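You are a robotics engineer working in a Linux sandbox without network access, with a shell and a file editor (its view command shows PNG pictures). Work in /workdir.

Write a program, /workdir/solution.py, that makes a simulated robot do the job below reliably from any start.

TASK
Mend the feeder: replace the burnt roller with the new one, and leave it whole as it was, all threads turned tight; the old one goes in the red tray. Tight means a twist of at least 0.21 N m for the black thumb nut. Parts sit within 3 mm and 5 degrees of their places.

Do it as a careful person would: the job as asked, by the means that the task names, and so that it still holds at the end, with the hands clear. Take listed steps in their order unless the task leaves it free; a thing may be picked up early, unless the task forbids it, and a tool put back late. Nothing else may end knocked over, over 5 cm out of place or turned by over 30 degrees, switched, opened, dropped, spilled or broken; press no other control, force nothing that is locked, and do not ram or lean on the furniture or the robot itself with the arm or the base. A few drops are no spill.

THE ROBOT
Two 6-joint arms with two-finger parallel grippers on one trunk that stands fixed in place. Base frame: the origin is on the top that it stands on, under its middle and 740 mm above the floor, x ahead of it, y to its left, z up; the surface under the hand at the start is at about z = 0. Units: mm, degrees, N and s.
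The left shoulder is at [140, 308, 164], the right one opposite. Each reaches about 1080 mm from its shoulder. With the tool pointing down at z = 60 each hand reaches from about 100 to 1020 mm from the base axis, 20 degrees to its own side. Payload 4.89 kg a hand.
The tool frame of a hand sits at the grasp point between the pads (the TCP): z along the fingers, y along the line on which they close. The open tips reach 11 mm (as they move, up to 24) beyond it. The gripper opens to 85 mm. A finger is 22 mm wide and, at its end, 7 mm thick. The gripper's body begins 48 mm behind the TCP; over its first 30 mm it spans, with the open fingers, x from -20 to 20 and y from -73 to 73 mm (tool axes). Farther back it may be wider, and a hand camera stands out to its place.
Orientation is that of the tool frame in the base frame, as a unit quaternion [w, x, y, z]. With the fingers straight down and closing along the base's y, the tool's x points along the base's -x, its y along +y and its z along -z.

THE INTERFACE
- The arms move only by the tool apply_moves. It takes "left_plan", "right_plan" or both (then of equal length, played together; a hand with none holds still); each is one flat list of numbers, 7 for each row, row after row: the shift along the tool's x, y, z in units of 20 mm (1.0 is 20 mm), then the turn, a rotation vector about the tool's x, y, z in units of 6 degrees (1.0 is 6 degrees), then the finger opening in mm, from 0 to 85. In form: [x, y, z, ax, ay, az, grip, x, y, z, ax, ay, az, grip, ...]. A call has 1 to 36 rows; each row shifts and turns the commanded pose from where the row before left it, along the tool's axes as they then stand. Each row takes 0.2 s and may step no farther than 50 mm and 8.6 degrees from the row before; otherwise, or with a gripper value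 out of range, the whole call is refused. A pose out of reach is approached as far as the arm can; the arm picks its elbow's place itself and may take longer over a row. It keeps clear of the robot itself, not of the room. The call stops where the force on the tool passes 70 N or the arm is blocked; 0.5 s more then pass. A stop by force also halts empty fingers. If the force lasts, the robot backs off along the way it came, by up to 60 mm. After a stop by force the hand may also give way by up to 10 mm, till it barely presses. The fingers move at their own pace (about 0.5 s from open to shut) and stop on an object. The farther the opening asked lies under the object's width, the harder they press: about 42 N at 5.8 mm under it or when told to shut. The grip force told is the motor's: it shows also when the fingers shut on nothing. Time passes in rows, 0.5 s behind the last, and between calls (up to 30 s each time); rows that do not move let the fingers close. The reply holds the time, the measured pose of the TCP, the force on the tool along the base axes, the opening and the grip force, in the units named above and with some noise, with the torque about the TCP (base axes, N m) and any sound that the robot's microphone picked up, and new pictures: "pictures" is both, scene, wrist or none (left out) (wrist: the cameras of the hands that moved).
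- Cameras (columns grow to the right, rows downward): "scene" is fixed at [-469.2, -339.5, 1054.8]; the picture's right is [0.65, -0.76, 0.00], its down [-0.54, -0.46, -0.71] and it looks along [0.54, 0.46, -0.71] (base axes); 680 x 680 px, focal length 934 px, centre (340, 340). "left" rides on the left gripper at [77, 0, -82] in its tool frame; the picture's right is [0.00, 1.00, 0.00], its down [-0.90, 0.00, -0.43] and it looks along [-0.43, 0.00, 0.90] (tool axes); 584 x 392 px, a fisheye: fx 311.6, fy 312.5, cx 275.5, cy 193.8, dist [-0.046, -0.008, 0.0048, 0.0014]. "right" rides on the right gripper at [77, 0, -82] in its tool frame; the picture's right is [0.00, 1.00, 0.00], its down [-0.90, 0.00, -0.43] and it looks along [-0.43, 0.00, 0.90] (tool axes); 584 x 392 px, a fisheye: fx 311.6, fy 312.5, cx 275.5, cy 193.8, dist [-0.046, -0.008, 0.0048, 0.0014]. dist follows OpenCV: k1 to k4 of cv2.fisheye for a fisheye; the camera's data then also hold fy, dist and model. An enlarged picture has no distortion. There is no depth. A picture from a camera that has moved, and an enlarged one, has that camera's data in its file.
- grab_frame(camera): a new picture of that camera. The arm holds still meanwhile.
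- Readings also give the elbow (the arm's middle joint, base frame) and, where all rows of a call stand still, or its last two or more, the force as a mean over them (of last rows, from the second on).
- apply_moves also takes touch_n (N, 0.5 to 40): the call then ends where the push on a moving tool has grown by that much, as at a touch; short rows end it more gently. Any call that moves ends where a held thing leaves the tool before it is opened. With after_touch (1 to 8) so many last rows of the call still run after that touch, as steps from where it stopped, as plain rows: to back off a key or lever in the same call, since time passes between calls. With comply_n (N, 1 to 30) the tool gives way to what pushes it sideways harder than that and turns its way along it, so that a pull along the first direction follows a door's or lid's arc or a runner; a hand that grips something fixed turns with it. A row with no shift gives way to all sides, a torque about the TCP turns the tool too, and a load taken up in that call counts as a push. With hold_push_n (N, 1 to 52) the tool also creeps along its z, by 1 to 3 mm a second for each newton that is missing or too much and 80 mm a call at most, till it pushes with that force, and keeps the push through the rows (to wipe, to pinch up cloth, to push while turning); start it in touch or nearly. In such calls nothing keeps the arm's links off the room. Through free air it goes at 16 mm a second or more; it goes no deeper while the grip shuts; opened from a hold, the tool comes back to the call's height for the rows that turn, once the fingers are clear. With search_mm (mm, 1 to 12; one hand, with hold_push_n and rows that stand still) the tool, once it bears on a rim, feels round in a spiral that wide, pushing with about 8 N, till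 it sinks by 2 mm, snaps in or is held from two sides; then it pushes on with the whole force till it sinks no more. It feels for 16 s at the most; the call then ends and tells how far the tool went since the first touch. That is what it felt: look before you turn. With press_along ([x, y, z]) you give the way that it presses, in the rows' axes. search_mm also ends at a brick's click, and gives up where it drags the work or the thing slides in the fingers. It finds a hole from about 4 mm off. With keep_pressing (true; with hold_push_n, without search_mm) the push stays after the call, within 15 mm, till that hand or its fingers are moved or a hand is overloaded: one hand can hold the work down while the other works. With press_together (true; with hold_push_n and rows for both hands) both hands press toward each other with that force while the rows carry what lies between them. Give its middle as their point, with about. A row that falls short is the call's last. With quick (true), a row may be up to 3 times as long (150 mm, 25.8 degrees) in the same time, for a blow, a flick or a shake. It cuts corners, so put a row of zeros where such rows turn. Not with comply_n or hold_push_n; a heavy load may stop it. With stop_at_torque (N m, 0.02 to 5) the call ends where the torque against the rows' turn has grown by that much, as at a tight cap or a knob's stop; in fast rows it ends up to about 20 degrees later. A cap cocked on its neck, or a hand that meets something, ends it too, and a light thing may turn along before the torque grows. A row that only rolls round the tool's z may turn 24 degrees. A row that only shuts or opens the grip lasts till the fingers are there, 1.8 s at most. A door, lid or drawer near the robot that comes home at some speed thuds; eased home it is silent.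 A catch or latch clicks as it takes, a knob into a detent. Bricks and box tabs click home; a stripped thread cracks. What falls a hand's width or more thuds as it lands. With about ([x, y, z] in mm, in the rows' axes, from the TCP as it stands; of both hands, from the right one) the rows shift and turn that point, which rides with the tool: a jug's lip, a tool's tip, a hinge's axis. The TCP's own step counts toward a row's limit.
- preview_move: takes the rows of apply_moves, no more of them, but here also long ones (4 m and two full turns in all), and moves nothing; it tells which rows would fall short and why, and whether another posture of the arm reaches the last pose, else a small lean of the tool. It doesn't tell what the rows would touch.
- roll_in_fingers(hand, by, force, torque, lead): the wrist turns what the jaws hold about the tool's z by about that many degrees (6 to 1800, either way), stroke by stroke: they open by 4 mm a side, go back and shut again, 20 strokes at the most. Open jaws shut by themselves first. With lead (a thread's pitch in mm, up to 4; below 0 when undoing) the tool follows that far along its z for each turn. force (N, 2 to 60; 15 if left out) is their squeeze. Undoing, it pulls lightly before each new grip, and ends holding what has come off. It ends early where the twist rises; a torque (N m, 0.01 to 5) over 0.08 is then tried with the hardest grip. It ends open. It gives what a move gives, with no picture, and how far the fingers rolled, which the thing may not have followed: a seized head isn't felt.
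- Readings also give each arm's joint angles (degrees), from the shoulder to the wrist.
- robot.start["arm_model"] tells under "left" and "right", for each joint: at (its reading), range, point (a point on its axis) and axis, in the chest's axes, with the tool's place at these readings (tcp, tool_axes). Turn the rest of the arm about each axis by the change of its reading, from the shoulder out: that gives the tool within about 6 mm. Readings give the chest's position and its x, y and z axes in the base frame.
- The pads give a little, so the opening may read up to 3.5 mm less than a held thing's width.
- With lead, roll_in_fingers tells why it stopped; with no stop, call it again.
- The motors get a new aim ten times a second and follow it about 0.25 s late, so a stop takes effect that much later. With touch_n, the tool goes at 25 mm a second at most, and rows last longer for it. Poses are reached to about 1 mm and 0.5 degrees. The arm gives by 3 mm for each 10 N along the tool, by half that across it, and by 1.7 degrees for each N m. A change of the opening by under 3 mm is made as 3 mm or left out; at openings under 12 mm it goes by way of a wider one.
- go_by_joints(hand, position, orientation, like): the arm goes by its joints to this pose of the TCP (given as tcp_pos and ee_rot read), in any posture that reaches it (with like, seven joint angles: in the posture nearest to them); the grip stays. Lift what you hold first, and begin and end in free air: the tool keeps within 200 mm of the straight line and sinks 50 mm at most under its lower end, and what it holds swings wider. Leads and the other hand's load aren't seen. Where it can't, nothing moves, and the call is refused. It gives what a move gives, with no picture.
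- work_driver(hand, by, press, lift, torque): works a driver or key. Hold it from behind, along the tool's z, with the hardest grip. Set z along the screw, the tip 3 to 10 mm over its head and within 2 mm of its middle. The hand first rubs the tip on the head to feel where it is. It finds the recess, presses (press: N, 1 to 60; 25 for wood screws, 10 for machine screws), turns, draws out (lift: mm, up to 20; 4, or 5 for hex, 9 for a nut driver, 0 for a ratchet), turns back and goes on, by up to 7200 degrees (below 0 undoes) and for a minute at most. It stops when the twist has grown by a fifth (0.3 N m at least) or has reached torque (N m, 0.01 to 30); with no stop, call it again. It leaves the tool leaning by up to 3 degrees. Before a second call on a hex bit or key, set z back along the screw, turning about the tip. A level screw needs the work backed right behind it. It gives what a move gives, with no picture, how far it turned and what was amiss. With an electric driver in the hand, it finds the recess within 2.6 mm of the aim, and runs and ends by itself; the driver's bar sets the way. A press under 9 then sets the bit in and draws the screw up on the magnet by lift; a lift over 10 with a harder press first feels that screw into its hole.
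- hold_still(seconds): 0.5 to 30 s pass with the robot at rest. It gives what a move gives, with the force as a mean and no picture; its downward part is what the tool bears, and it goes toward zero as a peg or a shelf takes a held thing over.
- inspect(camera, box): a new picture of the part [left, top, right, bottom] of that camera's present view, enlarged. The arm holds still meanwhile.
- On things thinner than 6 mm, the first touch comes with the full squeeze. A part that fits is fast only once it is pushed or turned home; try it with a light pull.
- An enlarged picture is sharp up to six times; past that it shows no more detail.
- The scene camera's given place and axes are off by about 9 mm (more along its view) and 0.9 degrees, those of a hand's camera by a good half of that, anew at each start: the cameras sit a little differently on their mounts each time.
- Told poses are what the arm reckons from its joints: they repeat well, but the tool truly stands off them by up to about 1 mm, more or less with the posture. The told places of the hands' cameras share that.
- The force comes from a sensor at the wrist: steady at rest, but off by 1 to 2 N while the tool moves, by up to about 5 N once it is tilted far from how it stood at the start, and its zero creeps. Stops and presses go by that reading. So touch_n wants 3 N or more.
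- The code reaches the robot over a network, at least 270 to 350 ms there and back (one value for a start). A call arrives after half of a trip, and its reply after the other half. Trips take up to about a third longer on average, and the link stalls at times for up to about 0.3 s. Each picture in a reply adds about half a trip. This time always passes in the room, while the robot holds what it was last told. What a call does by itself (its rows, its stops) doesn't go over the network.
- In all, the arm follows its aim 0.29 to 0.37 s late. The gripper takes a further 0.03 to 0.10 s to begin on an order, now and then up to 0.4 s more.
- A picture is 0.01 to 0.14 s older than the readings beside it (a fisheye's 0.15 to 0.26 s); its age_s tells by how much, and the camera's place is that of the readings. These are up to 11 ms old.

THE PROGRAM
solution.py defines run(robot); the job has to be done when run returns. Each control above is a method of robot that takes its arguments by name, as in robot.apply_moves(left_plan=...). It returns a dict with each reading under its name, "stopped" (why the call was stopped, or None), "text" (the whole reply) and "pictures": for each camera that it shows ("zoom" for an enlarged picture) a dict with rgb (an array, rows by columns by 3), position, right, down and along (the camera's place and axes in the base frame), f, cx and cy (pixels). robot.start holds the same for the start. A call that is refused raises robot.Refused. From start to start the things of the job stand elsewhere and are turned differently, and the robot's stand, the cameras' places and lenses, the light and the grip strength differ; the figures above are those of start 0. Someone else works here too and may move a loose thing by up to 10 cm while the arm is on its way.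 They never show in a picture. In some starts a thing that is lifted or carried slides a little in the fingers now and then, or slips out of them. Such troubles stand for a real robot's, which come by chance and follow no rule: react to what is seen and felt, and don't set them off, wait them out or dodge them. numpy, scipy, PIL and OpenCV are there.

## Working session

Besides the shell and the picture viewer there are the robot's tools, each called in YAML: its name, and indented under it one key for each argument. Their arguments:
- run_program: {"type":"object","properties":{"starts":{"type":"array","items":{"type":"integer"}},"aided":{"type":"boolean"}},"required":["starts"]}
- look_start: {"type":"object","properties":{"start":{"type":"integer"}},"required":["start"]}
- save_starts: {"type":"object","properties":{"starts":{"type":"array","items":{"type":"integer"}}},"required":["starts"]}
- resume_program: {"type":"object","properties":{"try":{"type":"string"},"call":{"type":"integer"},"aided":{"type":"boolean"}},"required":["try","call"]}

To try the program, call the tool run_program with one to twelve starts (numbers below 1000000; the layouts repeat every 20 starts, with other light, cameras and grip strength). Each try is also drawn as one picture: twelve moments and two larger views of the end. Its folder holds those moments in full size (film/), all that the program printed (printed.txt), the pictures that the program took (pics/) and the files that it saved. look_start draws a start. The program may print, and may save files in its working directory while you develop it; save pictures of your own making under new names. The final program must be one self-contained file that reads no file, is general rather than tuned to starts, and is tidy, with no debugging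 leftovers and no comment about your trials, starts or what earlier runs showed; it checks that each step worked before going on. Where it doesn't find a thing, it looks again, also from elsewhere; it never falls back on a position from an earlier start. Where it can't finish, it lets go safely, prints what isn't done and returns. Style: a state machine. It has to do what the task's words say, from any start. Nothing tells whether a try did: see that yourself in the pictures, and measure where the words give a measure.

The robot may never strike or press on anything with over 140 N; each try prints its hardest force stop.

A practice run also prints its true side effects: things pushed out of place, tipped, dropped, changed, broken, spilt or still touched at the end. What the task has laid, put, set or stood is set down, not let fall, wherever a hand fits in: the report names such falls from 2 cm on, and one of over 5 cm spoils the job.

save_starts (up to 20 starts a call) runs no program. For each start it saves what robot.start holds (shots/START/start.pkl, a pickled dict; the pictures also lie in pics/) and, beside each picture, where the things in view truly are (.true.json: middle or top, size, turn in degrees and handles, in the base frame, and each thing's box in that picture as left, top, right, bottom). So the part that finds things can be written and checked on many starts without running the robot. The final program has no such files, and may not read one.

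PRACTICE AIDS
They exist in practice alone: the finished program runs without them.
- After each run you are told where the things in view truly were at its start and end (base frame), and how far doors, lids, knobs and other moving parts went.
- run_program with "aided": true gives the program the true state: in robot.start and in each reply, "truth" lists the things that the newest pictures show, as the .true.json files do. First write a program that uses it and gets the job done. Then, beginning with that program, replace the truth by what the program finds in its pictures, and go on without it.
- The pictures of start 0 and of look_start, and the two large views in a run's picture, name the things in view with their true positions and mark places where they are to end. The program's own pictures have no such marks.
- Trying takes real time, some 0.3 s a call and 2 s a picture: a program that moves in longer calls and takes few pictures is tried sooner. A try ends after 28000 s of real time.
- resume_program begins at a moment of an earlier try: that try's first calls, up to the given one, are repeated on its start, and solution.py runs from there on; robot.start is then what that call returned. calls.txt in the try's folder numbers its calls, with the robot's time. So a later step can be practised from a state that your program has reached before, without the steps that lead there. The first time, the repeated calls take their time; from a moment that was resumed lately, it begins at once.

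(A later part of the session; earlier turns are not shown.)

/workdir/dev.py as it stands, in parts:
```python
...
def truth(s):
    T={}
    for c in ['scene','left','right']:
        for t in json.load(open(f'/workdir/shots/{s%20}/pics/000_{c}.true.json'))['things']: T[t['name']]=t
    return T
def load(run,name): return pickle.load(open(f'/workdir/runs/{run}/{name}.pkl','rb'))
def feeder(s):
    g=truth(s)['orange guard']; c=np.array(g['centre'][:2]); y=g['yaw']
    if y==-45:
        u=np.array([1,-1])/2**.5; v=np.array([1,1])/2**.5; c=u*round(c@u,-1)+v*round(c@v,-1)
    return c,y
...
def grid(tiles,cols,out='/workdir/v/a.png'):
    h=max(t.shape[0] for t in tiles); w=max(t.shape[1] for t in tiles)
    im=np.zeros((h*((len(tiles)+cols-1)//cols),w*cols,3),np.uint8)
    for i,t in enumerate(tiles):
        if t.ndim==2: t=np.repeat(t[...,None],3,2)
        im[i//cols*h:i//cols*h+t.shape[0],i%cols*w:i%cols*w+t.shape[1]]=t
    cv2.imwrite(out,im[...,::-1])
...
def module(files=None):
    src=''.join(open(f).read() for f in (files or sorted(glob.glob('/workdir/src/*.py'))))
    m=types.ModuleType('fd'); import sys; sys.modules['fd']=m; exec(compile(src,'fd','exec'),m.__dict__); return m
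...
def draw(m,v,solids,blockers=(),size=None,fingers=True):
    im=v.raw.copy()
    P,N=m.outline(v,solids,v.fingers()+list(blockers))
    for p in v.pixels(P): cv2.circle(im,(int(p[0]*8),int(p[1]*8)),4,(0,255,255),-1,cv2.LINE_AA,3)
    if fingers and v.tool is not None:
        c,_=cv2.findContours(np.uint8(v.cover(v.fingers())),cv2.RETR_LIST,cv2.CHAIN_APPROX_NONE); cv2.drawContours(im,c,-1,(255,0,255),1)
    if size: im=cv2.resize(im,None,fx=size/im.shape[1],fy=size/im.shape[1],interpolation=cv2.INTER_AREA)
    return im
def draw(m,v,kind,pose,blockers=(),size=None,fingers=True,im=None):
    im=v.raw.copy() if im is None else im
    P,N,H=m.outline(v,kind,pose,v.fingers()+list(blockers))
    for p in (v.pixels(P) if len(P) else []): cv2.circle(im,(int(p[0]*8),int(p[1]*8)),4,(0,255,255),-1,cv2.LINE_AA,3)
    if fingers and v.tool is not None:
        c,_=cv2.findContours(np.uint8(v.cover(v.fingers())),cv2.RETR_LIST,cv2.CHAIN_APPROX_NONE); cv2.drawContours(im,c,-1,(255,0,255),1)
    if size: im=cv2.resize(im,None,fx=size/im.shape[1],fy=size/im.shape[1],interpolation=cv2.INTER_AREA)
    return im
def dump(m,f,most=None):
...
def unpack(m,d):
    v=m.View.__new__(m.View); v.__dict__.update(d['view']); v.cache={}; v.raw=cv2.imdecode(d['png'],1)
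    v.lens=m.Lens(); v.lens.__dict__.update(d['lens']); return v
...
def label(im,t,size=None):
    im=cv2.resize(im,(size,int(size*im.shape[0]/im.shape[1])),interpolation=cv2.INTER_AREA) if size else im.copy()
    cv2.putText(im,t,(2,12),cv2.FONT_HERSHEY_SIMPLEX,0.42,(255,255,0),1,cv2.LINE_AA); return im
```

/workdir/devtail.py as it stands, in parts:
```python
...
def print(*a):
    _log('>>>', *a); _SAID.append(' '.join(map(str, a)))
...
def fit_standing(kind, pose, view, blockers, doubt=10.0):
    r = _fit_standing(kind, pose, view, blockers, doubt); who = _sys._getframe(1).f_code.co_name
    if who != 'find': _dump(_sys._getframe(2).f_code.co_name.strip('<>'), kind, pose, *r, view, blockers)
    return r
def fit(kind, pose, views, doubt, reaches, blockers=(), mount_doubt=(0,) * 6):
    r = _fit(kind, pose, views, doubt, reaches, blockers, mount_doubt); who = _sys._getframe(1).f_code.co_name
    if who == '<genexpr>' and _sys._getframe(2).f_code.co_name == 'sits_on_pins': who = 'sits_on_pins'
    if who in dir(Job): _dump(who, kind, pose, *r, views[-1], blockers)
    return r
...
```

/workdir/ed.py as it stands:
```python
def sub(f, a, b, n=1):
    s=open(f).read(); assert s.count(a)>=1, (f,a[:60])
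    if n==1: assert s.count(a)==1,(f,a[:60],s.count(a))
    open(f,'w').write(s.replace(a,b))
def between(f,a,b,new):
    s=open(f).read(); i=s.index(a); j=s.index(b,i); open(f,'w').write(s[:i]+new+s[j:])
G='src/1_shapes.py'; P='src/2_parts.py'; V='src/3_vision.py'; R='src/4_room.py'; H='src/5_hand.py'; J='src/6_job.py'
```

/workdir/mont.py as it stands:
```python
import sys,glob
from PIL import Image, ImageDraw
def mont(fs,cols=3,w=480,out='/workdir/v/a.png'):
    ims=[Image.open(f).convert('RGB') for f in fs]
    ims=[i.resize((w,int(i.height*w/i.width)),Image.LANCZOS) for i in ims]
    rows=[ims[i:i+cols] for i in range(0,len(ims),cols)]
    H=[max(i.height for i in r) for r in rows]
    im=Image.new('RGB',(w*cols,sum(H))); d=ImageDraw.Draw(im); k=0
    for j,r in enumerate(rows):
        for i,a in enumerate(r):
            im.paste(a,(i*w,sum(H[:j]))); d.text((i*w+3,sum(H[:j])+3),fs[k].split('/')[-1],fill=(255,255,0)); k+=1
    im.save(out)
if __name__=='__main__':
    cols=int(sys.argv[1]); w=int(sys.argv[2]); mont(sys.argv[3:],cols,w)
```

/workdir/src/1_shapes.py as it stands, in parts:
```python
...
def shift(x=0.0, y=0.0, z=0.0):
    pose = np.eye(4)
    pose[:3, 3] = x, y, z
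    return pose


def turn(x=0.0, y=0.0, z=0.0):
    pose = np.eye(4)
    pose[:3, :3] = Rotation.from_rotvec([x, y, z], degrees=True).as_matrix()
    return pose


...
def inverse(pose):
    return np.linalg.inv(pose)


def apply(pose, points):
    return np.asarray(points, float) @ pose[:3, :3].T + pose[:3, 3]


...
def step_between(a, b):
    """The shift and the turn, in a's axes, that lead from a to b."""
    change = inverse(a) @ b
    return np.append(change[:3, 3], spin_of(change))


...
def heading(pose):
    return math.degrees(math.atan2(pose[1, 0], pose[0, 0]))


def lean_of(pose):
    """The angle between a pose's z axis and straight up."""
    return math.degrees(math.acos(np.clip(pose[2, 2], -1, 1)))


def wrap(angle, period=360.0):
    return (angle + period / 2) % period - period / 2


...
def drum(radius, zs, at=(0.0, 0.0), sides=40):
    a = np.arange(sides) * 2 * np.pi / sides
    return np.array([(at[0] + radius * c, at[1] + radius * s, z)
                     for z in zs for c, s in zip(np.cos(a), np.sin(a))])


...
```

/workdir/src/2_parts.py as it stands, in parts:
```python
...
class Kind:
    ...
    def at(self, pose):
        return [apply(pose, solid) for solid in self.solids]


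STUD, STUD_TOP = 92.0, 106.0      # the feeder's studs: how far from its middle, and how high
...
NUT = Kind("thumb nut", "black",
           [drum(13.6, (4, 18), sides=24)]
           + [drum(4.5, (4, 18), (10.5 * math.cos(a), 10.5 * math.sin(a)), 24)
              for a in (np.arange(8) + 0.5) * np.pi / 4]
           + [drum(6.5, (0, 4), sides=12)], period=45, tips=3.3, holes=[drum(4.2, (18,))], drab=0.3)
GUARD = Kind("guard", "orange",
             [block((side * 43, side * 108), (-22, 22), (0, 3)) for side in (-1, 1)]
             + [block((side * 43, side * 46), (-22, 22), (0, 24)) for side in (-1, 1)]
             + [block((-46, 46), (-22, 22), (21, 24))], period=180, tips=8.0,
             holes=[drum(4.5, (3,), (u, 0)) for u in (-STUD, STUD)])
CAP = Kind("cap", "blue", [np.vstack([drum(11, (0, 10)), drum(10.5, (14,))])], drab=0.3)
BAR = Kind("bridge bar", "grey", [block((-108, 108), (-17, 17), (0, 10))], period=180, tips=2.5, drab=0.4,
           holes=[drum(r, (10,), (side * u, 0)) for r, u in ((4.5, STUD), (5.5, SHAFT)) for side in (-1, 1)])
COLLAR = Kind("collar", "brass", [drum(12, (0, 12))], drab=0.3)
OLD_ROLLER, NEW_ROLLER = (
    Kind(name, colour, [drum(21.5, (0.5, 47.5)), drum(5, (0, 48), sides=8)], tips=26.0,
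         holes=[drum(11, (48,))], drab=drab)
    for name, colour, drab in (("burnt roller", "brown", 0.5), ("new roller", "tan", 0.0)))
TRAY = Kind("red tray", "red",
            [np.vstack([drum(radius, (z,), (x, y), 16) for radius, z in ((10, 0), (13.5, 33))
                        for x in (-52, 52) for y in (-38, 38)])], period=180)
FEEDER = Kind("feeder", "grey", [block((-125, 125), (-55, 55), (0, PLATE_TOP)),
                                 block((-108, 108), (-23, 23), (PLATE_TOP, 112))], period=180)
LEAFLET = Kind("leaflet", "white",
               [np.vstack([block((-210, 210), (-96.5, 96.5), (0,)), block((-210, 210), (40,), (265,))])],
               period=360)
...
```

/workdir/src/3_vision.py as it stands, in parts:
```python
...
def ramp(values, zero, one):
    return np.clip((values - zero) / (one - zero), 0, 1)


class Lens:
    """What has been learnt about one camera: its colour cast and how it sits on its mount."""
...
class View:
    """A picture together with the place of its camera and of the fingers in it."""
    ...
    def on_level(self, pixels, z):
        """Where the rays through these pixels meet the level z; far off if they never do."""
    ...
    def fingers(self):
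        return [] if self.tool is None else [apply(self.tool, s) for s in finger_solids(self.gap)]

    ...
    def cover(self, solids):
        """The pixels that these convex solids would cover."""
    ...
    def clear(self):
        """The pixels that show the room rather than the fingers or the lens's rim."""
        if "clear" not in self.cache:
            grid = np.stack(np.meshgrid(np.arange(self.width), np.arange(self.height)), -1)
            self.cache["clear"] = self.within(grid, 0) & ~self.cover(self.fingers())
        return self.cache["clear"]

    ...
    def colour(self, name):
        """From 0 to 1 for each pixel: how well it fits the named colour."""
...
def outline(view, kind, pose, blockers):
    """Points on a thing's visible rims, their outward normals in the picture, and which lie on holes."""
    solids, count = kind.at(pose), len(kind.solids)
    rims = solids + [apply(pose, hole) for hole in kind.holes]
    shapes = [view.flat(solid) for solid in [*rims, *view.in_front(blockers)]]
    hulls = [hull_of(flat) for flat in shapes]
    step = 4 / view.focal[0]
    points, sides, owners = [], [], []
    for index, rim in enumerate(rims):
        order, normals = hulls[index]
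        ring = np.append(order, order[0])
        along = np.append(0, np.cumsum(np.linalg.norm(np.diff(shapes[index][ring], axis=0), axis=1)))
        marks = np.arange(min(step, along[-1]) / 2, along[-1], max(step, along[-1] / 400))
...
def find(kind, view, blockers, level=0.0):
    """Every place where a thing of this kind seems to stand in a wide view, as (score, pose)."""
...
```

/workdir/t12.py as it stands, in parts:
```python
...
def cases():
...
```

View /workdir/v/a.png

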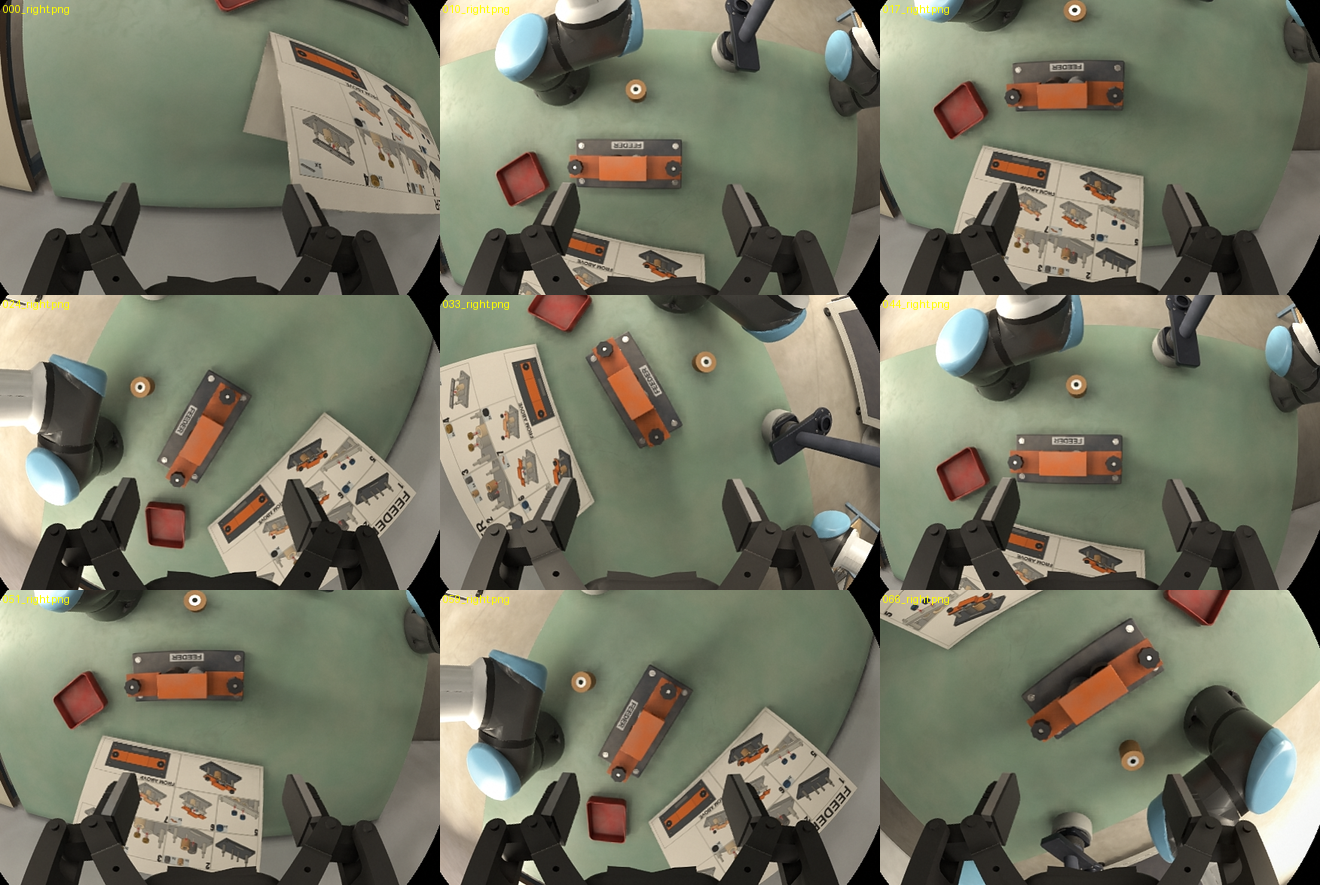

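```bash
cd /workdir && cat runs/018_start325/pics/010_right.json | head -c 700; echo; cat > t14.py <<'EOF'
import dev,glob,json,numpy as np,cv2,sys
m=dev.module(); from fd import *
def pics(run,n=None):
    lens={'left':Lens(),'right':Lens()}; out=[]
    for f in sorted(glob.glob(f'{run}/pics/*.json')):
        cam=f.split('_')[-1][:-5]
        if cam not in lens or 'true' in f: continue
        d=json.load(open(f)); d['rgb']=cv2.imread(f[:-4]+'png')[...,::-1].copy()
        v=View(d,lens[cam]); 
        cam_in_tool=shift(77,0,-82); cam_in_tool[:3,:3]=Rotation.from_matrix(np.array([[0,1,0],[-.9,0,-.43],[-.43,0,.9]]).T).as_matrix()
        v.tool=v.told@inverse(cam_in_tool)
        if '/000_' not in f: out.append((f.split('/')[-1],v))
        if n and len(out)>=n: break
    return out
if __name__=='__main__':
  for run in sorted(glob.glob('runs/01[578]_*')):
    c,y=dev.feeder(int(run.split('start')[1])); s=''
    for name,v in pics(run,2):
        for sc,p in find(GUARD,v,[],88):
            e=np.hypot(*(p[:2,3]-c))
            if sc>0.05 or e<40: s+=f' {name[4]}:{sc:.2f}/e{e:.0f}'
    print(run[5:],s)
EOF
python3 t14.py
```

```text
{"position": [223.6, -199.7, 511.3], "right": [0.0033, 1.0, 0.0015], "down": [0.9999, -0.0033, 0.0085], "along": [0.0085, 0.0014, -0.9999], "f": 311.6, "cx": 275.5, "cy": 193.8, "fy": 312.5, "dist": [-0.046, -0.008, 0.0048, 0.0014], "model": "fisheye", "age_s": 0.252}
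015_start101  l:0.54/e2 r:0.36/e8
015_start102  l:0.14/e20 r:0.60/e4
015_start103  r:0.51/e13 l:0.41/e5
015_start104  l:0.74/e16 r:0.47/e7
015_start106  l:0.57/e7 r:0.24/e7
015_start107  l:0.58/e2 r:0.08/e190 r:0.49/e4
015_start109  l:0.19/e33 r:0.29/e7
015_start110  l:0.49/e12 r:0.06/e289 r:0.47/e7
015_start111  l:0.46/e7 r:0.31/e6
015_start114  l:0.18/e18 r:0.60/e4
015_start116  r:0.59/e3 l:0.58/e6
015_start118  l:0.23/e13 r:0.59/e2
017_start300  r:0.41/e8 l:0.43/e3
017_start302  l:0.19/e8 r:0.56/e5
017_start304  l:0.45/e13 r:0.32/e5
017_start305  l:0.21/e10 r:0.45/e6
017_start306  l:0.57/e1 r:0.33/e3
017_start308  l:0.60/e7 r:0.55/e5
017_start310  l:0.48/e5 r:0.65/e5
017_start312  l:0.49/e9 r:0.36/e5
017_start313  r:0.68/e8 l:0.63/e4
017_start315  r:0.60/e2 l:0.47/e11
017_start317  l:0.54/e6 r:0.46/e4
017_start319  l:0.51/e5 r:0.65/e5
018_start320  r:0.40/e6 l:0.45/e10
018_start322  l:0.61/e10 r:0.56/e4
018_start324  l:0.37/e15 r:0.47/e3
018_start325  l:0.09/e175 l:0.24/e9 r:0.20/e6
018_start326  l:0.49/e13 r:0.36/e10
018_start328  l:0.26/e1 r:0.61/e2
018_start330  l:0.55/e10 r:0.06/e290 r:0.58/e2
018_start332  l:0.51/e12 r:0.35/e6
018_start333  r:0.71/e4 l:0.69/e8
018_start335  r:0.63/e6 l:0.53/e6
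018_start337  l:0.47/e9 r:0.42/e4
018_start339  l:0.52/e11 r:0.68/e3
```

```bash
cd /workdir && cat > t15.py <<'EOF'
from t14 import *
import fd
def find2(kind, view, blockers, level=0.0, riders=()):
    seen = view.clear() & ~view.cover(blockers)
    mask = cv2.morphologyEx(np.uint8((view.colour(kind.colour) > 0.5) & seen), cv2.MORPH_CLOSE, np.ones((3, 3)))
    for contour in cv2.findContours(mask, cv2.RETR_EXTERNAL, cv2.CHAIN_APPROX_NONE)[0]:
        if cv2.contourArea(contour) < 20: continue
        blob = cv2.drawContours(np.zeros_like(mask), [contour], 0, 1, cv2.FILLED) > 0
        ground = view.on_level(contour[:, 0], level + 0.6 * kind.height)
        (x, y), (length, width), angle = cv2.minAreaRect(np.float32(ground[:, :2]))
        pose = shift(x, y, level) @ turn(z=angle if length >= width else angle + 90)
        if math.hypot(x, y) < 1100 and 0.3 < blob.sum() / (view.cover(kind.at(pose)).sum() + 1) < 1.8:
            p1, s1 = fit_standing(kind, pose, view, blockers, 12)
            p2, s2 = fit_standing(kind, pose, view, [apply(pose,r) for r in riders], 12)
            shape = view.cover(kind.at(p2))
            yield s1,s2,(shape & blob).sum() / (shape | blob).sum(), p2
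R=[s for u in (-STUD,STUD) for s in NUT.at(shift(u,0,3))]
good=[];bad=[]
for run in sorted(glob.glob('runs/01[578]_*')):
    c,y=dev.feeder(int(run.split('start')[1])); s=''
    for name,v in pics(run,2 if '325' not in run else 8):
        for a,b,i,p in find2(GUARD,v,[],88,R):
            e=np.hypot(*(p[:2,3]-c)); (good if e<40 else bad).append((a,b,i,e))
good=np.array(good);bad=np.array(bad)
for k,n in enumerate(('s1','s2','iou','e')): print(n,np.percentile(good[:,k],[0,5,25,50,95]).round(2),np.sort(bad[:,k])[-5:].round(2))
print(np.percentile(good[:,1]*good[:,2],[0,5,25,50]).round(2),np.sort(bad[:,1]*bad[:,2])[-5:].round(2),len(good),len(bad))
print(bad[np.argsort(-bad[:,2])[:8]].round(2))
EOF
python3 t15.py
```

```text
s1 [0.12 0.26 0.42 0.55 0.77] [0.18 0.18 0.19 0.25 0.33]
s2 [0.02 0.07 0.4  0.64 0.81] [0.01 0.14 0.16 0.19 0.33]
iou [0.57 0.74 0.82 0.85 0.93] [0.34 0.35 0.38 0.39 0.39]
e [ 1.27  1.74  4.12  6.11 17.39] [190.06 205.69 281.56 288.18 288.78]
[0.02 0.05 0.34 0.54] [0.   0.05 0.05 0.06 0.09] 76 10
[[2.0000e-02 0.0000e+00 3.9000e-01 2.0569e+02]
 [2.0000e-02 0.0000e+00 3.9000e-01 2.8156e+02]
 [6.0000e-02 1.0000e-02 3.8000e-01 6.5780e+01]
 [1.9000e-01 1.4000e-01 3.5000e-01 1.6143e+02]
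 [1.8000e-01 0.0000e+00 3.4000e-01 2.8878e+02]
 [1.8000e-01 0.0000e+00 3.2000e-01 2.8818e+02]
 [2.5000e-01 1.9000e-01 3.2000e-01 1.9006e+02]
 [1.6000e-01 1.6000e-01 3.0000e-01 1.8496e+02]]
```

```bash
cd /workdir && cat > t16.py <<'EOF'
from t14 import *
def find2(kind, view, blockers, level=0.0):
    seen = view.clear() & ~view.cover(blockers)
    mask = cv2.morphologyEx(np.uint8((view.colour(kind.colour) > 0.5) & seen), cv2.MORPH_CLOSE, np.ones((3, 3)))
    for contour in cv2.findContours(mask, cv2.RETR_EXTERNAL, cv2.CHAIN_APPROX_NONE)[0]:
        if cv2.contourArea(contour) < 20: continue
        blob = cv2.drawContours(np.zeros_like(mask), [contour], 0, 1, cv2.FILLED) > 0
        ground = view.on_level(contour[:, 0], level + 0.6 * kind.height)
        (x, y), (length, width), angle = cv2.minAreaRect(np.float32(ground[:, :2]))
        pose = shift(x, y, level) @ turn(z=angle if length >= width else angle + 90)
        if math.hypot(x, y) < 1100 and 0.3 < blob.sum() / (view.cover(kind.at(pose)).sum() + 1) < 1.8:
            pose, support = fit_standing(kind, pose, view, blockers, 12)
            shape = view.cover(kind.at(pose))
            around = (cv2.dilate(np.uint8(shape), np.ones((15, 15))) > 0) & ~shape & seen
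            on_table = 1 if level else ramp(view.colour("green")[around].sum() / (around.sum() + 1), 0.15, 0.5)
            yield support,on_table*(shape & blob).sum() / (shape | blob).sum(), pose
import collections
G_=collections.defaultdict(list);B_=collections.defaultdict(list)
for run in sorted(glob.glob('runs/01[58]_*')):
    st=int(run.split('start')[1]); T=dev.truth(st); c,y=dev.feeder(st); B=FEEDER.at(shift(*c)@turn(z=y))
    if 'leaflet' in T: B+=LEAFLET.at(shift(*T['leaflet']['centre'][:2])@turn(z=T['leaflet']['yaw']))
    P=pics(run,6)
    for K,n in ((TRAY,'red tray'),(NEW_ROLLER,'new roller'),(NUT,0),(CAP,0),(BAR,0),(COLLAR,0),(OLD_ROLLER,0),(GUARD,0)):
        if n and n not in T: continue
        best=[]
        for name,v in P[:6 if n else 3]:
            for s,i,p in find2(K,v,B):
                (best if n and np.hypot(*(p[:2,3]-T[n]['centre'][:2]))<30 else B_[K.name]).append((s*i,(.5+.5*s)*i))
        if n: G_[K.name].append(np.max(best or [(0,0)],0))
for k in G_: print('good',k,np.sort(G_[k],0)[:5].T.round(2).tolist())
for k in B_: print('bad',k,len(B_[k]),np.sort(B_[k],0)[-5:].T.round(2).tolist())
EOF
time python3 t16.py
```

```text
good red tray [[0.34, 0.39, 0.4, 0.4, 0.48], [0.49, 0.55, 0.57, 0.6, 0.68]]
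good new roller [[0.67, 0.77, 0.77, 0.77, 0.78], [0.69, 0.8, 0.81, 0.82, 0.82]]
bad new roller 14 [[0.0, 0.01, 0.01, 0.02, 0.04], [0.06, 0.06, 0.06, 0.07, 0.09]]
bad thumb nut 238 [[0.3, 0.31, 0.31, 0.36, 0.37], [0.43, 0.45, 0.47, 0.48, 0.5]]
bad bridge bar 218 [[0.2, 0.2, 0.21, 0.23, 0.24], [0.36, 0.36, 0.37, 0.39, 0.42]]
bad collar 49 [[0.23, 0.23, 0.23, 0.24, 0.26], [0.36, 0.36, 0.37, 0.4, 0.42]]
bad burnt roller 63 [[0.33, 0.36, 0.38, 0.39, 0.65], [0.4, 0.43, 0.49, 0.5, 0.79]]
bad red tray 10 [[0.0, 0.0, 0.0, 0.22, 0.39], [0.24, 0.25, 0.28, 0.33, 0.42]]
bad cap 14 [[0.0, 0.01, 0.05, 0.08, 0.14], [0.14, 0.17, 0.19, 0.22, 0.29]]
bad guard 3 [[0.0, 0.0, 0.02], [0.0, 0.16, 0.17]]
real	2m58.351s
user	2m55.762s
sys	0m1.598s
```

```bash
cd /workdir && grep -h "FIT.*\(grip_as_seen\|is_still\|reach_for\)_nut" runs/018_start333/log.txt runs/018_start325/log.txt runs/018_start326/log.txt | cut -c7-120; python3 mont.py 4 300 $(ls runs/018_start333/f05[6-9]*.jpg runs/018_start325/f07[2-5]*.jpg)
```

```text
 f056_reach_for_nut sup 0.97 step [0.28, 0.01, 0.0, 0.0, 0.0, 0.03] at [400.0, -18.8, 0.0] -103.7 
 f058_grip_as_seen_nut sup 0.73 step [2.51, 0.39, 2.7, 0.13, 0.05, 1.64] at [399.7, -21.3, 2.7] -102.2 
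 f059_grip_as_seen_nut sup 0.98 step [0.1, 0.51, 0.3, 0.07, 1.09, 1.61] at [271.9, -41.3, 130.1] -71.1 
 f061_reach_for_nut sup 0.99 step [-0.17, -0.23, 0.0, 0.0, 0.0, -0.37] at [120.7, 140.0, 0.0] -89.6 
 f063_grip_as_seen_nut sup 0.91 step [3.71, 0.42, 3.77, 0.15, -0.42, 1.64] at [120.8, 136.3, 3.8] -88.0 
 f064_grip_as_seen_nut sup 0.98 step [0.13, 0.74, 0.67, 0.01, 1.24, 1.79] at [271.2, -40.7, 130.6] -71.0 
 f066_reach_for_nut sup 0.99 step [-0.38, 0.15, 0.0, 0.0, 0.0, 0.05] at [121.0, 139.6, 0.0] -89.1 
 f068_grip_as_seen_nut sup 0.94 step [3.79, 0.5, 4.09, 0.13, -0.31, 2.15] at [121.6, 135.9, 4.1] -87.0 
 f069_grip_as_seen_nut sup 0.98 step [0.14, 0.66, 0.32, 0.03, 1.4, 1.87] at [271.0, -41.5, 130.7] -70.7 
 f071_reach_for_nut sup 0.99 step [0.21, -0.17, 0.0, 0.0, 0.0, -0.26] at [120.7, 139.3, 0.0] -89.3 
 f073_grip_as_seen_nut sup 0.95 step [3.68, 0.46, 4.23, 0.14, -0.49, 2.28] at [121.4, 135.6, 4.2] -87.2 
 f074_grip_as_seen_nut sup 0.98 step [-0.3, 0.72, 0.45, 0.03, 1.42, 2.44] at [271.2, -41.1, 130.0] -70.3 
 f076_reach_for_nut sup 0.99 step [0.14, -0.32, 0.0, 0.0, 0.0, 0.1] at [120.9, 140.1, 0.0] -88.6 
 f077_grip_as_seen_nut sup 0.97 step [3.77, 0.6, 3.8, 0.09, -0.58, 1.91] at [121.6, 136.4, 3.8] -87.0 
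 f084_reach_for_nut sup 0.96 step [0.09, 0.12, 0.0, 0.0, 0.0, -0.16] at [420.4, 61.8, 0.0] 18.2 
 f086_grip_as_seen_nut sup 0.88 step [-1.0, 0.27, 0.14, -0.01, 1.59, 0.44] at [419.3, 62.0, 0.1] 19.0 
 f087_grip_as_seen_nut sup 0.98 step [-1.59, 0.73, 0.08, -0.07, 1.51, 0.9] at [269.7, 144.1, 130.0] -52.1 
 f062_reach_for_nut sup 0.98 step [0.05, 0.33, 0.0, 0.0, 0.0, -0.19] at [139.3, -139.2, 0.0] -67.9 
 f064_grip_as_seen_nut sup 0.93 step [-0.8, -0.73, 0.41, 0.0, 1.28, -1.34] at [138.7, -138.6, 0.4] -69.2 
 f065_grip_as_seen_nut sup 0.98 step [-0.98, -0.37, 0.39, -0.08, 1.35, -1.45] at [268.2, -340.9, 130.5] -40.3 
 f072_reach_for_nut sup 0.97 step [-1.28, -0.1, 0.0, 0.0, 0.0, 0.14] at [379.8, -240.8, 0.0] 118.2 
 f074_grip_as_seen_nut sup 0.85 step [-0.91, -0.44, 0.39, 0.19, 1.05, 0.2] at [380.6, -241.4, 0.4] 118.5 
 f075_grip_as_seen_nut sup 0.98 step [-2.66, 0.68, 0.13, -0.04, 1.32, 0.45] at [266.2, -157.8, 130.0] 5.8 
 f077_reach_for_nut sup 0.98 step [0.08, -0.05, 0.0, 0.0, 0.0, -0.13] at [378.9, -238.1, 0.0] -60.3 
 f079_grip_as_seen_nut sup 0.94 step [-0.69, -0.55, 0.43, 0.13, 1.32, -1.22] at [378.3, -237.7, 0.4] -61.2 
 f080_grip_as_seen_nut sup 0.98 step [-0.18, 0.54, 0.22, -0.14, 1.44, -0.94] at [268.3, -156.9, 130.6] 4.4 
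 f057_reach_for_nut sup 0.98 step [-0.31, 0.36, 0.0, 0.0, 0.0, 0.93] at [399.8, -180.0, 0.0] -69.3 
 f059_grip_as_seen_nut sup 0.90 step [2.13, -0.56, 2.74, -0.02, -1.07, -0.4] at [400.4, -182.1, 2.7] -69.7 
 f060_grip_as_seen_nut sup 0.98 step [-1.28, -0.02, -0.25, -0.18, 0.77, -0.99] at [289.3, -263.3, 129.5] -17.9 
 f062_reach_for_nut sup 0.97 step [-0.33, 0.09, 0.0, 0.0, 0.0, 0.01] at [399.6, -179.8, 0.0] -15.5 
 f064_grip_as_seen_nut sup 0.92 step [-0.58, 0.0, -0.15, -0.12, 1.2, -0.42] at [399.1, -179.6, -0.2] -16.0 
 f065_grip_as_seen_nut sup 0.98 step [-0.93, -0.1, -0.33, -0.05, 1.33, -0.57] at [290.4, -263.5, 129.7] -17.5 
 f072_reach_for_nut sup 0.93 step [-0.14, -0.57, 0.0, 0.0, 0.0, 0.11] at [319.9, -120.0, 0.0] 75.2 
 f074_grip_as_seen_nut sup 0.90 step [-0.85, 0.41, -0.03, 0.15, 1.0, 1.81] at [318.8, -120.6, -0.0] 77.3 
 f075_grip_as_seen_nut sup 0.98 step [-1.62, 0.06, -0.27, 0.22, 0.66, 1.55] at [159.2, -133.8, 130.2] 23.7 
```

View /workdir/v/a.png

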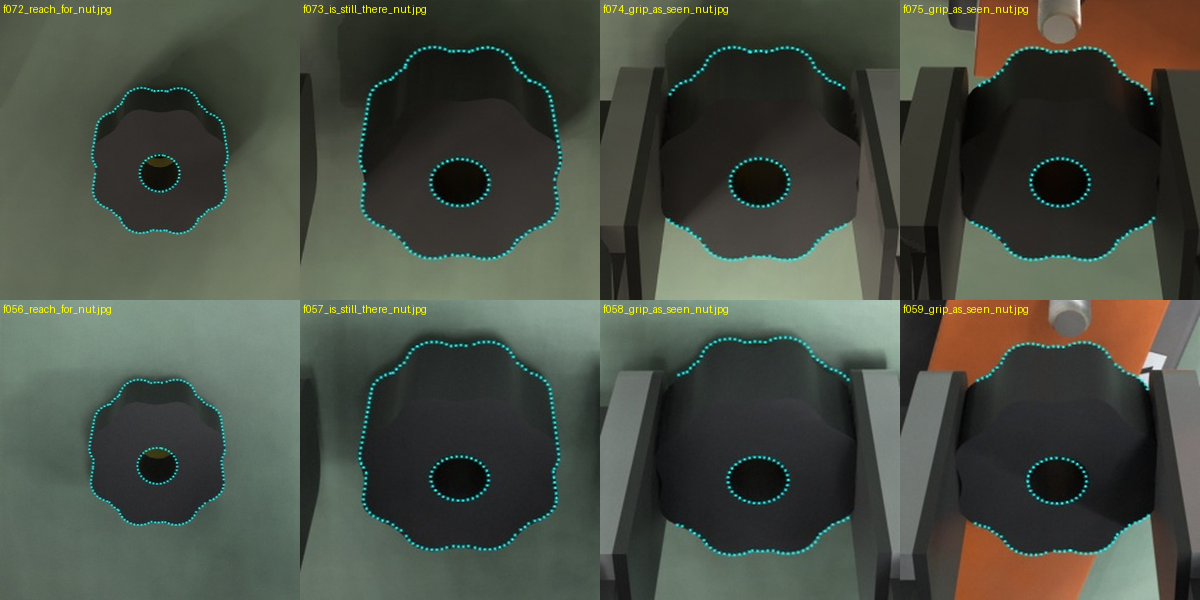

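```bash
cd /workdir && grep -B3 -A1 "f075_grip" runs/018_start325/log.txt | cut -c1-150; python3 - <<'EOF'
import glob,re,pickle,numpy as np,dev,collections
m=dev.module(); from fd import *
D=collections.defaultdict(list)
for run in sorted(glob.glob('runs/018_*')):
    for f in sorted(glob.glob(run+'/f*grip_as_seen*.pkl')):
        d=pickle.load(open(f,'rb')); v=d['view']
        cam=inverse(v['tool'])@v['told']
        if d['pose0'][2,3]>100: D[d['kind']].append((run[-3:],cam[:3,3],step_between(d['pose0'],d['pose'])))
ref={}
for k in D:
    for r,c,s in D[k]: ref.setdefault(r,[]).append(c)
ref={r:np.median(c,0) for r,c in ref.items()}
for k in D:
    print(k,'lag',np.array([np.linalg.norm(c-ref[r]) for r,c,s in D[k]]).round(1).tolist())
    print('   x',[round(s[0]-(c-ref[r])[0],1) for r,c,s in D[k]].__repr__().replace('np.float64','').replace('(','').replace(')',''))
    print('   z',[round(s[2]+(c-ref[r])[2],1) for r,c,s in D[k]].__repr__().replace('np.float64','').replace('(','').replace(')',''))
    print('   t',[round(s[4],1) for r,c,s in D[k]].__repr__().replace('np.float64','').replace('(','').replace(')',''))
EOF
grep -n "grab_frame\|inspect" runs/018_start325/calls.txt | head -3; ls runs/002_start2 | head -20 | tr '\n' ' '
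```

```text
434 t1015 take_up<pick r6 [379.5, -240.6, 86.8] y118.2 l0.2 F [-0.2, 0.3, -0.1] T [-0.07, -0.08, -0.03] g 29.3 44.3  
436 t1025 go_above_nut<mount r36 [268.7, -157.5, 157.0] y5.5 l0.2 F [-0.5, -1.2, -0.1] T [0.17, -0.14, -0.03] g 29.3 43.8  
438 t1027 mount r3 [269.2, -158.3, 156.9] y5.4 l0.2 F [-0.4, -0.7, -0.4] T [0.08, -0.12, -0.03] g 29.3 43.2  
   FIT f075_grip_as_seen_nut sup 0.98 step [-2.66, 0.68, 0.13, -0.04, 1.32, 0.45] at [266.2, -157.8, 130.0] 5.8 
>>> The thumb nut has slid in the fingers; taking it anew.
new roller lag [0.1, 0.2, 0.5, 0.8, 1.8, 0.7, 0.2, 0.4, 0.7, 0.2, 0.1, 0.5, 0.2, 0.3]
   x [0.2, -0.2, -1.5, -1.4, -1.3, 1.5, 0.2, 1.3, 1.5, 1.2, -0.2, 1.0, 2.6, 0.0]
   z [0.2, 0.1, 0.3, 0.7, -0.2, -0.1, -0.5, 0.9, 1.3, 0.2, 0.5, -0.0, -2.6, 0.3]
   t [-0.5, -0.0, -0.3, 0.0, -0.3, -0.0, -0.3, -0.2, 0.3, -0.2, -0.4, -0.7, -5.2, 0.2]
collar lag [0.3, 0.3, 0.1, 0.4, 1.7, 1.4, 0.3, 0.3, 0.4, 0.2, 0.4]
   x [-0.2, -0.2, -1.0, 0.2, -1.7, 0.8, -0.5, 0.3, 0.4, -0.2, -1.4]
   z [-0.3, 0.4, -0.2, -0.1, -0.3, -0.0, -0.6, 1.0, 0.6, 0.7, -0.6]
   t [-0.6, -0.9, 0.0, -0.3, 0.3, 0.8, -0.2, -0.7, -0.0, 0.1, -0.7]
cap lag [0.2, 0.2, 0.2, 0.4, 0.3, 0.2, 0.0, 0.2, 0.5, 0.3, 0.6, 0.1, 0.3, 0.4, 0.4, 0.8, 1.1, 0.2, 0.1]
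   x [0.3, -0.1, 1.7, 0.1, 0.5, 0.3, 0.6, -0.1, -0.1, -0.1, 0.5, -0.1, -0.6, 0.7, 0.1, 0.5, 0.4, -0.8, -1.0]
   z [0.3, 0.1, -4.3, 0.2, 1.2, -0.1, 0.4, -0.7, -0.8, -0.5, -1.0, -0.5, -1.0, 0.6, 0.4, 0.3, 1.4, -0.3, -0.3]
   t [-1.5, -1.0, -1.6, -1.3, 0.1, -1.5, -1.4, -1.3, -0.7, -1.0, -1.4, -1.2, -1.4, -1.1, -1.1, -0.6, 1.5, -1.6, -2.1]
guard lag [0.3, 1.4, 1.4, 0.4, 0.3, 0.2, 0.2, 0.3, 0.3, 0.5]
   x [1.3, -0.6, -0.3, 0.5, -1.4, 0.5, -0.6, 0.5, 0.9, 0.4]
   z [0.1, -4.8, 0.5, -0.0, -0.8, -0.9, -0.3, 0.7, 1.2, -0.2]
   t [-0.5, 0.2, 0.1, -0.5, -0.5, -0.3, -0.3, -0.3, 0.4, -0.4]
thumb nut lag [0.4, 0.4, 1.6, 1.5, 0.5, 1.6, 1.2, 0.1, 0.0, 0.5, 0.3, 0.4, 0.9, 1.1, 0.4, 0.9, 0.1, 0.3, 0.2, 0.3, 0.2, 0.6, 1.0]
   x [-0.7, 0.4, -2.2, -1.2, -0.6, -2.7, -0.4, -1.3, -0.9, -2.1, -0.9, 0.2, -1.4, -0.3, -0.5, -2.2, 0.0, 0.1, 0.1, -0.1, -1.5, -1.6, -0.7]
   z [0.0, 0.1, -0.1, 0.2, 0.3, 0.1, 0.2, -0.3, -0.3, -0.1, -1.1, -0.7, -0.3, -0.2, 0.6, 0.7, 0.3, 0.5, 0.4, 0.3, 0.0, 0.3, 0.3]
   t [1.0, 0.9, 1.3, 1.2, 1.4, 1.3, 1.4, 0.8, 1.3, 0.7, 1.5, 1.1, 0.8, 1.1, 1.0, 1.0, 1.1, 1.2, 1.4, 1.4, 1.5, 1.5, 0.7]
bridge bar lag [0.1, 0.6, 0.3, 0.5, 0.1, 0.2, 0.4, 0.8, 0.8]
   x [-0.7, -0.3, 0.7, -0.7, 1.5, -0.5, 0.1, 1.0, -0.6]
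   z [-0.4, -2.2, 1.5, -0.0, 0.1, 0.3, 0.8, 1.5, 0.6]
   t [-0.8, 0.4, 1.2, 0.2, -0.0, 0.5, 0.9, 0.4, -0.0]
5:5 8.1 s grab_frame
8:8 14.7 s grab_frame
11:11 18.2 s grab_frame
calls.txt film film.png pics printed.txt solution.py 
```

```bash
cd /workdir && python3 - <<'EOF'
from t12 import *
for d,K,c,T in cases():
    if K.long: print(d['name'],K.name,'from',np.round(apply(inverse(T[0].pose),d['fell'][:3,3])),'to',np.round(apply(inverse(T[0].pose),c)),'tilt',d['truth']['tilt'],'yaw',round(wrap(d['truth']['yaw']-heading(T[0].pose),180)),len(d['close']))
print(sum(len(d['close'])==2 for d,K,c,T in cases()))
EOF
python3 mont.py 2 600 runs/018_start324/film/$(ls runs/018_start324/film | tail -1) $(ls runs/018_start324/pics/*right.png | tail -1)
```

```text
200-3 guard from [ 53.  26. 130.] to [ 43. 135.  12.] tilt 0 yaw -3 1
200-6 bridge bar from [-17.   4. 130.] to [-13.   3. 112.] tilt 0 yaw -2 2
201-6 bridge bar from [ 44. -23. 130.] to [ 50. -95.   5.] tilt 180 yaw 14 0
202-6 bridge bar from [-13.  -2. 130.] to [-10.  -1. 112.] tilt 0 yaw 1 2
204-3 guard from [  3. -30. 130.] to [ -21. -207.   12.] tilt 180 yaw -15 2
204-6 bridge bar from [-53.   3. 130.] to [-77.  89.   5.] tilt 180 yaw 1 2
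205-6 bridge bar from [-16. -32. 130.] to [ -9. -82.   5.] tilt 180 yaw -3 2
207-6 bridge bar from [-11.   8. 130.] to [-1. 88.  5.] tilt 180 yaw -6 2
209-3 guard from [ 23.  20. 130.] to [ 25. 118.  12.] tilt 0 yaw -8 2
209-6 bridge bar from [-48.  24. 130.] to [-79. 130.  20.] tilt 172 yaw 7 2
210-6 bridge bar from [ 26.  41. 130.] to [15. 76.  5.] tilt 180 yaw 0 2
214-3 guard from [ 40. -40. 130.] to [  44. -106.   12.] tilt 0 yaw -16 1
216-3 guard from [ 25.  29. 130.] to [ 31. 232.  12.] tilt 180 yaw -10 2
217-6 bridge bar from [-12.   3. 130.] to [-15.  82.  18.] tilt 173 yaw -10 2
62
```

View /workdir/v/a.png

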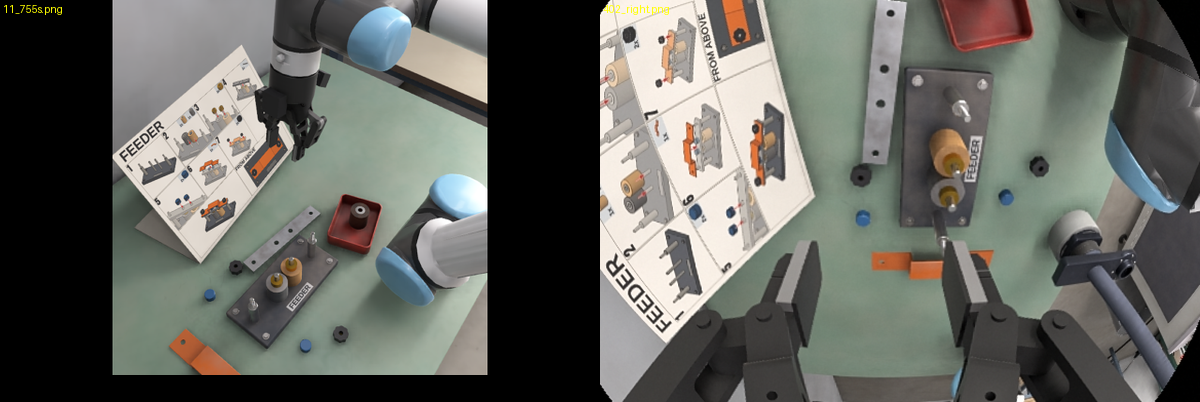

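```bash
cd /workdir && cat > e2.py <<'EOF'
from ed import *
sub(V,'''    rims = solids + [apply(pose, hole) for hole in kind.holes]
''','''    eye = apply(inverse(pose), view.pose[:3, 3])
    rims = solids + [apply(pose, hole) for hole in kind.holes
                     if (eye[2] - hole[0, 2]) * (1 if hole[0, 2] else -1) > 0.2 * np.linalg.norm(eye)]
''')
sub(P,"holes=[drum(4.2, (18,))], drab=0.3)","drab=0.3,\n           holes=[drum(4.2, (18,)), drum(4.2, (0,))])")
sub(P,"drum(10.5, (14,))])], drab=0.3)","drum(10.5, (14,))])], drab=0.3,\n           holes=[drum(5, (0,))])")
sub(P,"holes=[drum(11, (48,))], drab=drab)","holes=[drum(11, (48,)), drum(11, (0,))], drab=drab)")
EOF
python3 e2.py; cat > t17.py <<'EOF'
from t12 import *
import pickle
def fit_tumbled(kind, middle, views):
    ways = [turn(), turn(y=180)] + [turn(z=yaw) @ turn(y=90) for yaw in range(0, 360, 45)]
    def evidence(result):
        return (2 * result[1] - 1) * sum(len(outline(view, kind, result[0], view.fingers())[0]) for view in views)
    rough = [fit(kind, shift(*middle) @ way @ shift(z=-kind.height / 2), views, (8, 8, 8, 15, 15, 20 if kind.period else 0), (8, 6, 4, 3, 2)) for way in ways]
    fine = [fit(kind, pose, views, (2, 2, 2, 8, 8, 10 if kind.period else 0), (2, 1.2, 0.8)) for pose, _ in rough]
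    return max(fine, key=evidence), fine
if __name__=='__main__':
    rng=np.random.default_rng(0); half=int(sys.argv[1]); tiles=[]
    for i,(d,K,c,T) in enumerate(cases()):
        if K.long or len(d['close'])<2 or i%2!=half: continue
        views=[dev.unpack(m,w) for w in d['close']]; t0=time.time()
        (p,s),all_=fit_tumbled(K,c+rng.normal(0,2.5,3),views)
        e=apply(p,(0,0,K.height/2))-c
        bad=np.linalg.norm(e)>3 or abs(lean_of(p)-d['truth']['tilt'])>12
        print(d['name'],K.name[-6:],f"z{c[2]:.0f} t{d['truth']['tilt']} -> t{lean_of(p):.0f} e{np.linalg.norm(e):.1f} s{s:.2f} {time.time()-t0:.0f}s",'BAD' if bad else '')
        if bad: tiles+=[dev.label(dev.draw(m,v,K,p),d['name']+f" t{d['truth']['tilt']}>{lean_of(p):.0f}",220) for v in views]
    pickle.dump(tiles,open(f'/tmp/tiles{half}.pkl','wb'))
EOF
export OMP_NUM_THREADS=1 OPENBLAS_NUM_THREADS=1; python3 t17.py 0 > /tmp/o0 & python3 t17.py 1 > /tmp/o1; wait; cat /tmp/o0 /tmp/o1 | paste - - 
```

```text
200-1 mb nut z100 t0 -> t1 e1.1 s0.96 4s 	201-2 mb nut z100 t0 -> t1 e0.7 s0.93 4s 
202-2 mb nut z100 t180 -> t99 e6.5 s0.64 4s BAD	202-5 cap z95 t0 -> t1 e1.3 s0.93 2s 
204-1 mb nut z27 t0 -> t1 e0.6 s0.77 5s 	204-5 cap z11 t86 -> t85 e0.6 s0.86 2s 
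204-9 roller z22 t90 -> t91 e1.1 s0.97 2s 	205-5 cap z7 t180 -> t178 e1.1 s0.94 2s 
205-9 roller z24 t0 -> t0 e1.0 s1.00 2s 	207-5 cap z25 t0 -> t3 e0.8 s0.76 1s 
207-9 roller z22 t90 -> t91 e1.2 s0.75 3s 	209-2 mb nut z15 t90 -> t85 e3.0 s0.81 4s 
210-1 mb nut z9 t180 -> t179 e1.4 s0.97 3s 	210-8 roller z42 t0 -> t0 e1.0 s0.97 3s 
213-4 cap z7 t0 -> t15 e3.4 s0.82 2s BAD	213-9 roller z42 t0 -> t0 e1.1 s0.99 3s 
214-2 mb nut z27 t0 -> t1 e1.6 s0.69 3s 	214-4 cap z25 t0 -> t2 e1.2 s0.77 1s 
214-9 roller z24 t0 -> t0 e1.5 s0.98 2s 	216-2 mb nut z9 t0 -> t1 e1.0 s0.86 3s 
216-4 cap z7 t0 -> t19 e2.2 s0.81 2s BAD	216-8 roller z42 t0 -> t91 e5.0 s0.22 2s BAD
217-1 mb nut z100 t0 -> t1 e1.2 s0.94 3s 	217-4 cap z7 t0 -> t2 e1.4 s0.96 2s 
217-8 roller z22 t90 -> t90 e1.6 s0.96 2s 	200-4 cap z25 t180 -> t178 e1.2 s0.75 2s 
201-8 roller z42 t0 -> t180 e0.6 s0.98 3s BAD	202-1 mb nut z15 t90 -> t92 e1.3 s0.64 4s 
204-4 cap z25 t0 -> t1 e0.3 s0.97 2s 	204-8 roller z22 t90 -> t90 e0.5 s0.96 3s 
205-1 mb nut z27 t180 -> t97 e8.3 s0.56 4s BAD	205-4 cap z7 t180 -> t176 e1.0 s0.94 1s 
205-8 roller z22 t90 -> t91 e1.5 s0.95 2s 	207-1 mb nut z100 t0 -> t1 e0.9 s0.95 3s 
207-4 cap z11 t86 -> t87 e0.6 s0.91 2s 	207-8 roller z24 t0 -> t0 e1.0 s1.00 2s 
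209-1 mb nut z17 t132 -> t100 e6.4 s0.72 5s BAD	209-5 cap z11 t86 -> t92 e1.6 s0.70 1s 
209-9 roller z24 t180 -> t0 e1.3 s1.00 2s BAD	210-2 mb nut z100 t0 -> t0 e1.3 s0.88 4s 
210-5 cap z7 t180 -> t177 e1.8 s0.93 1s 	213-1 mb nut z27 t0 -> t1 e1.0 s0.88 3s 
213-5 cap z25 t0 -> t70 e4.0 s0.72 1s BAD	213-8 roller z22 t90 -> t91 e1.6 s0.97 2s 
214-1 mb nut z100 t0 -> t0 e1.4 s0.90 2s 	214-5 cap z25 t0 -> t2 e1.3 s0.89 1s 
214-8 roller z24 t180 -> t180 e1.4 s0.90 4s 	216-1 mb nut z9 t180 -> t180 e0.4 s0.98 4s 
216-9 roller z31 t31 -> t169 e3.0 s0.40 2s BAD	217-5 cap z25 t0 -> t3 e1.4 s0.66 2s 
217-9 roller z31 t132 -> t100 e2.3 s0.47 2s BAD	
```

```bash
cd /workdir && python3 -c "
import pickle,dev
t=pickle.load(open('/tmp/tiles0.pkl','rb'))+pickle.load(open('/tmp/tiles1.pkl','rb')); dev.grid(t,6)"
```

```text
(no output)
```

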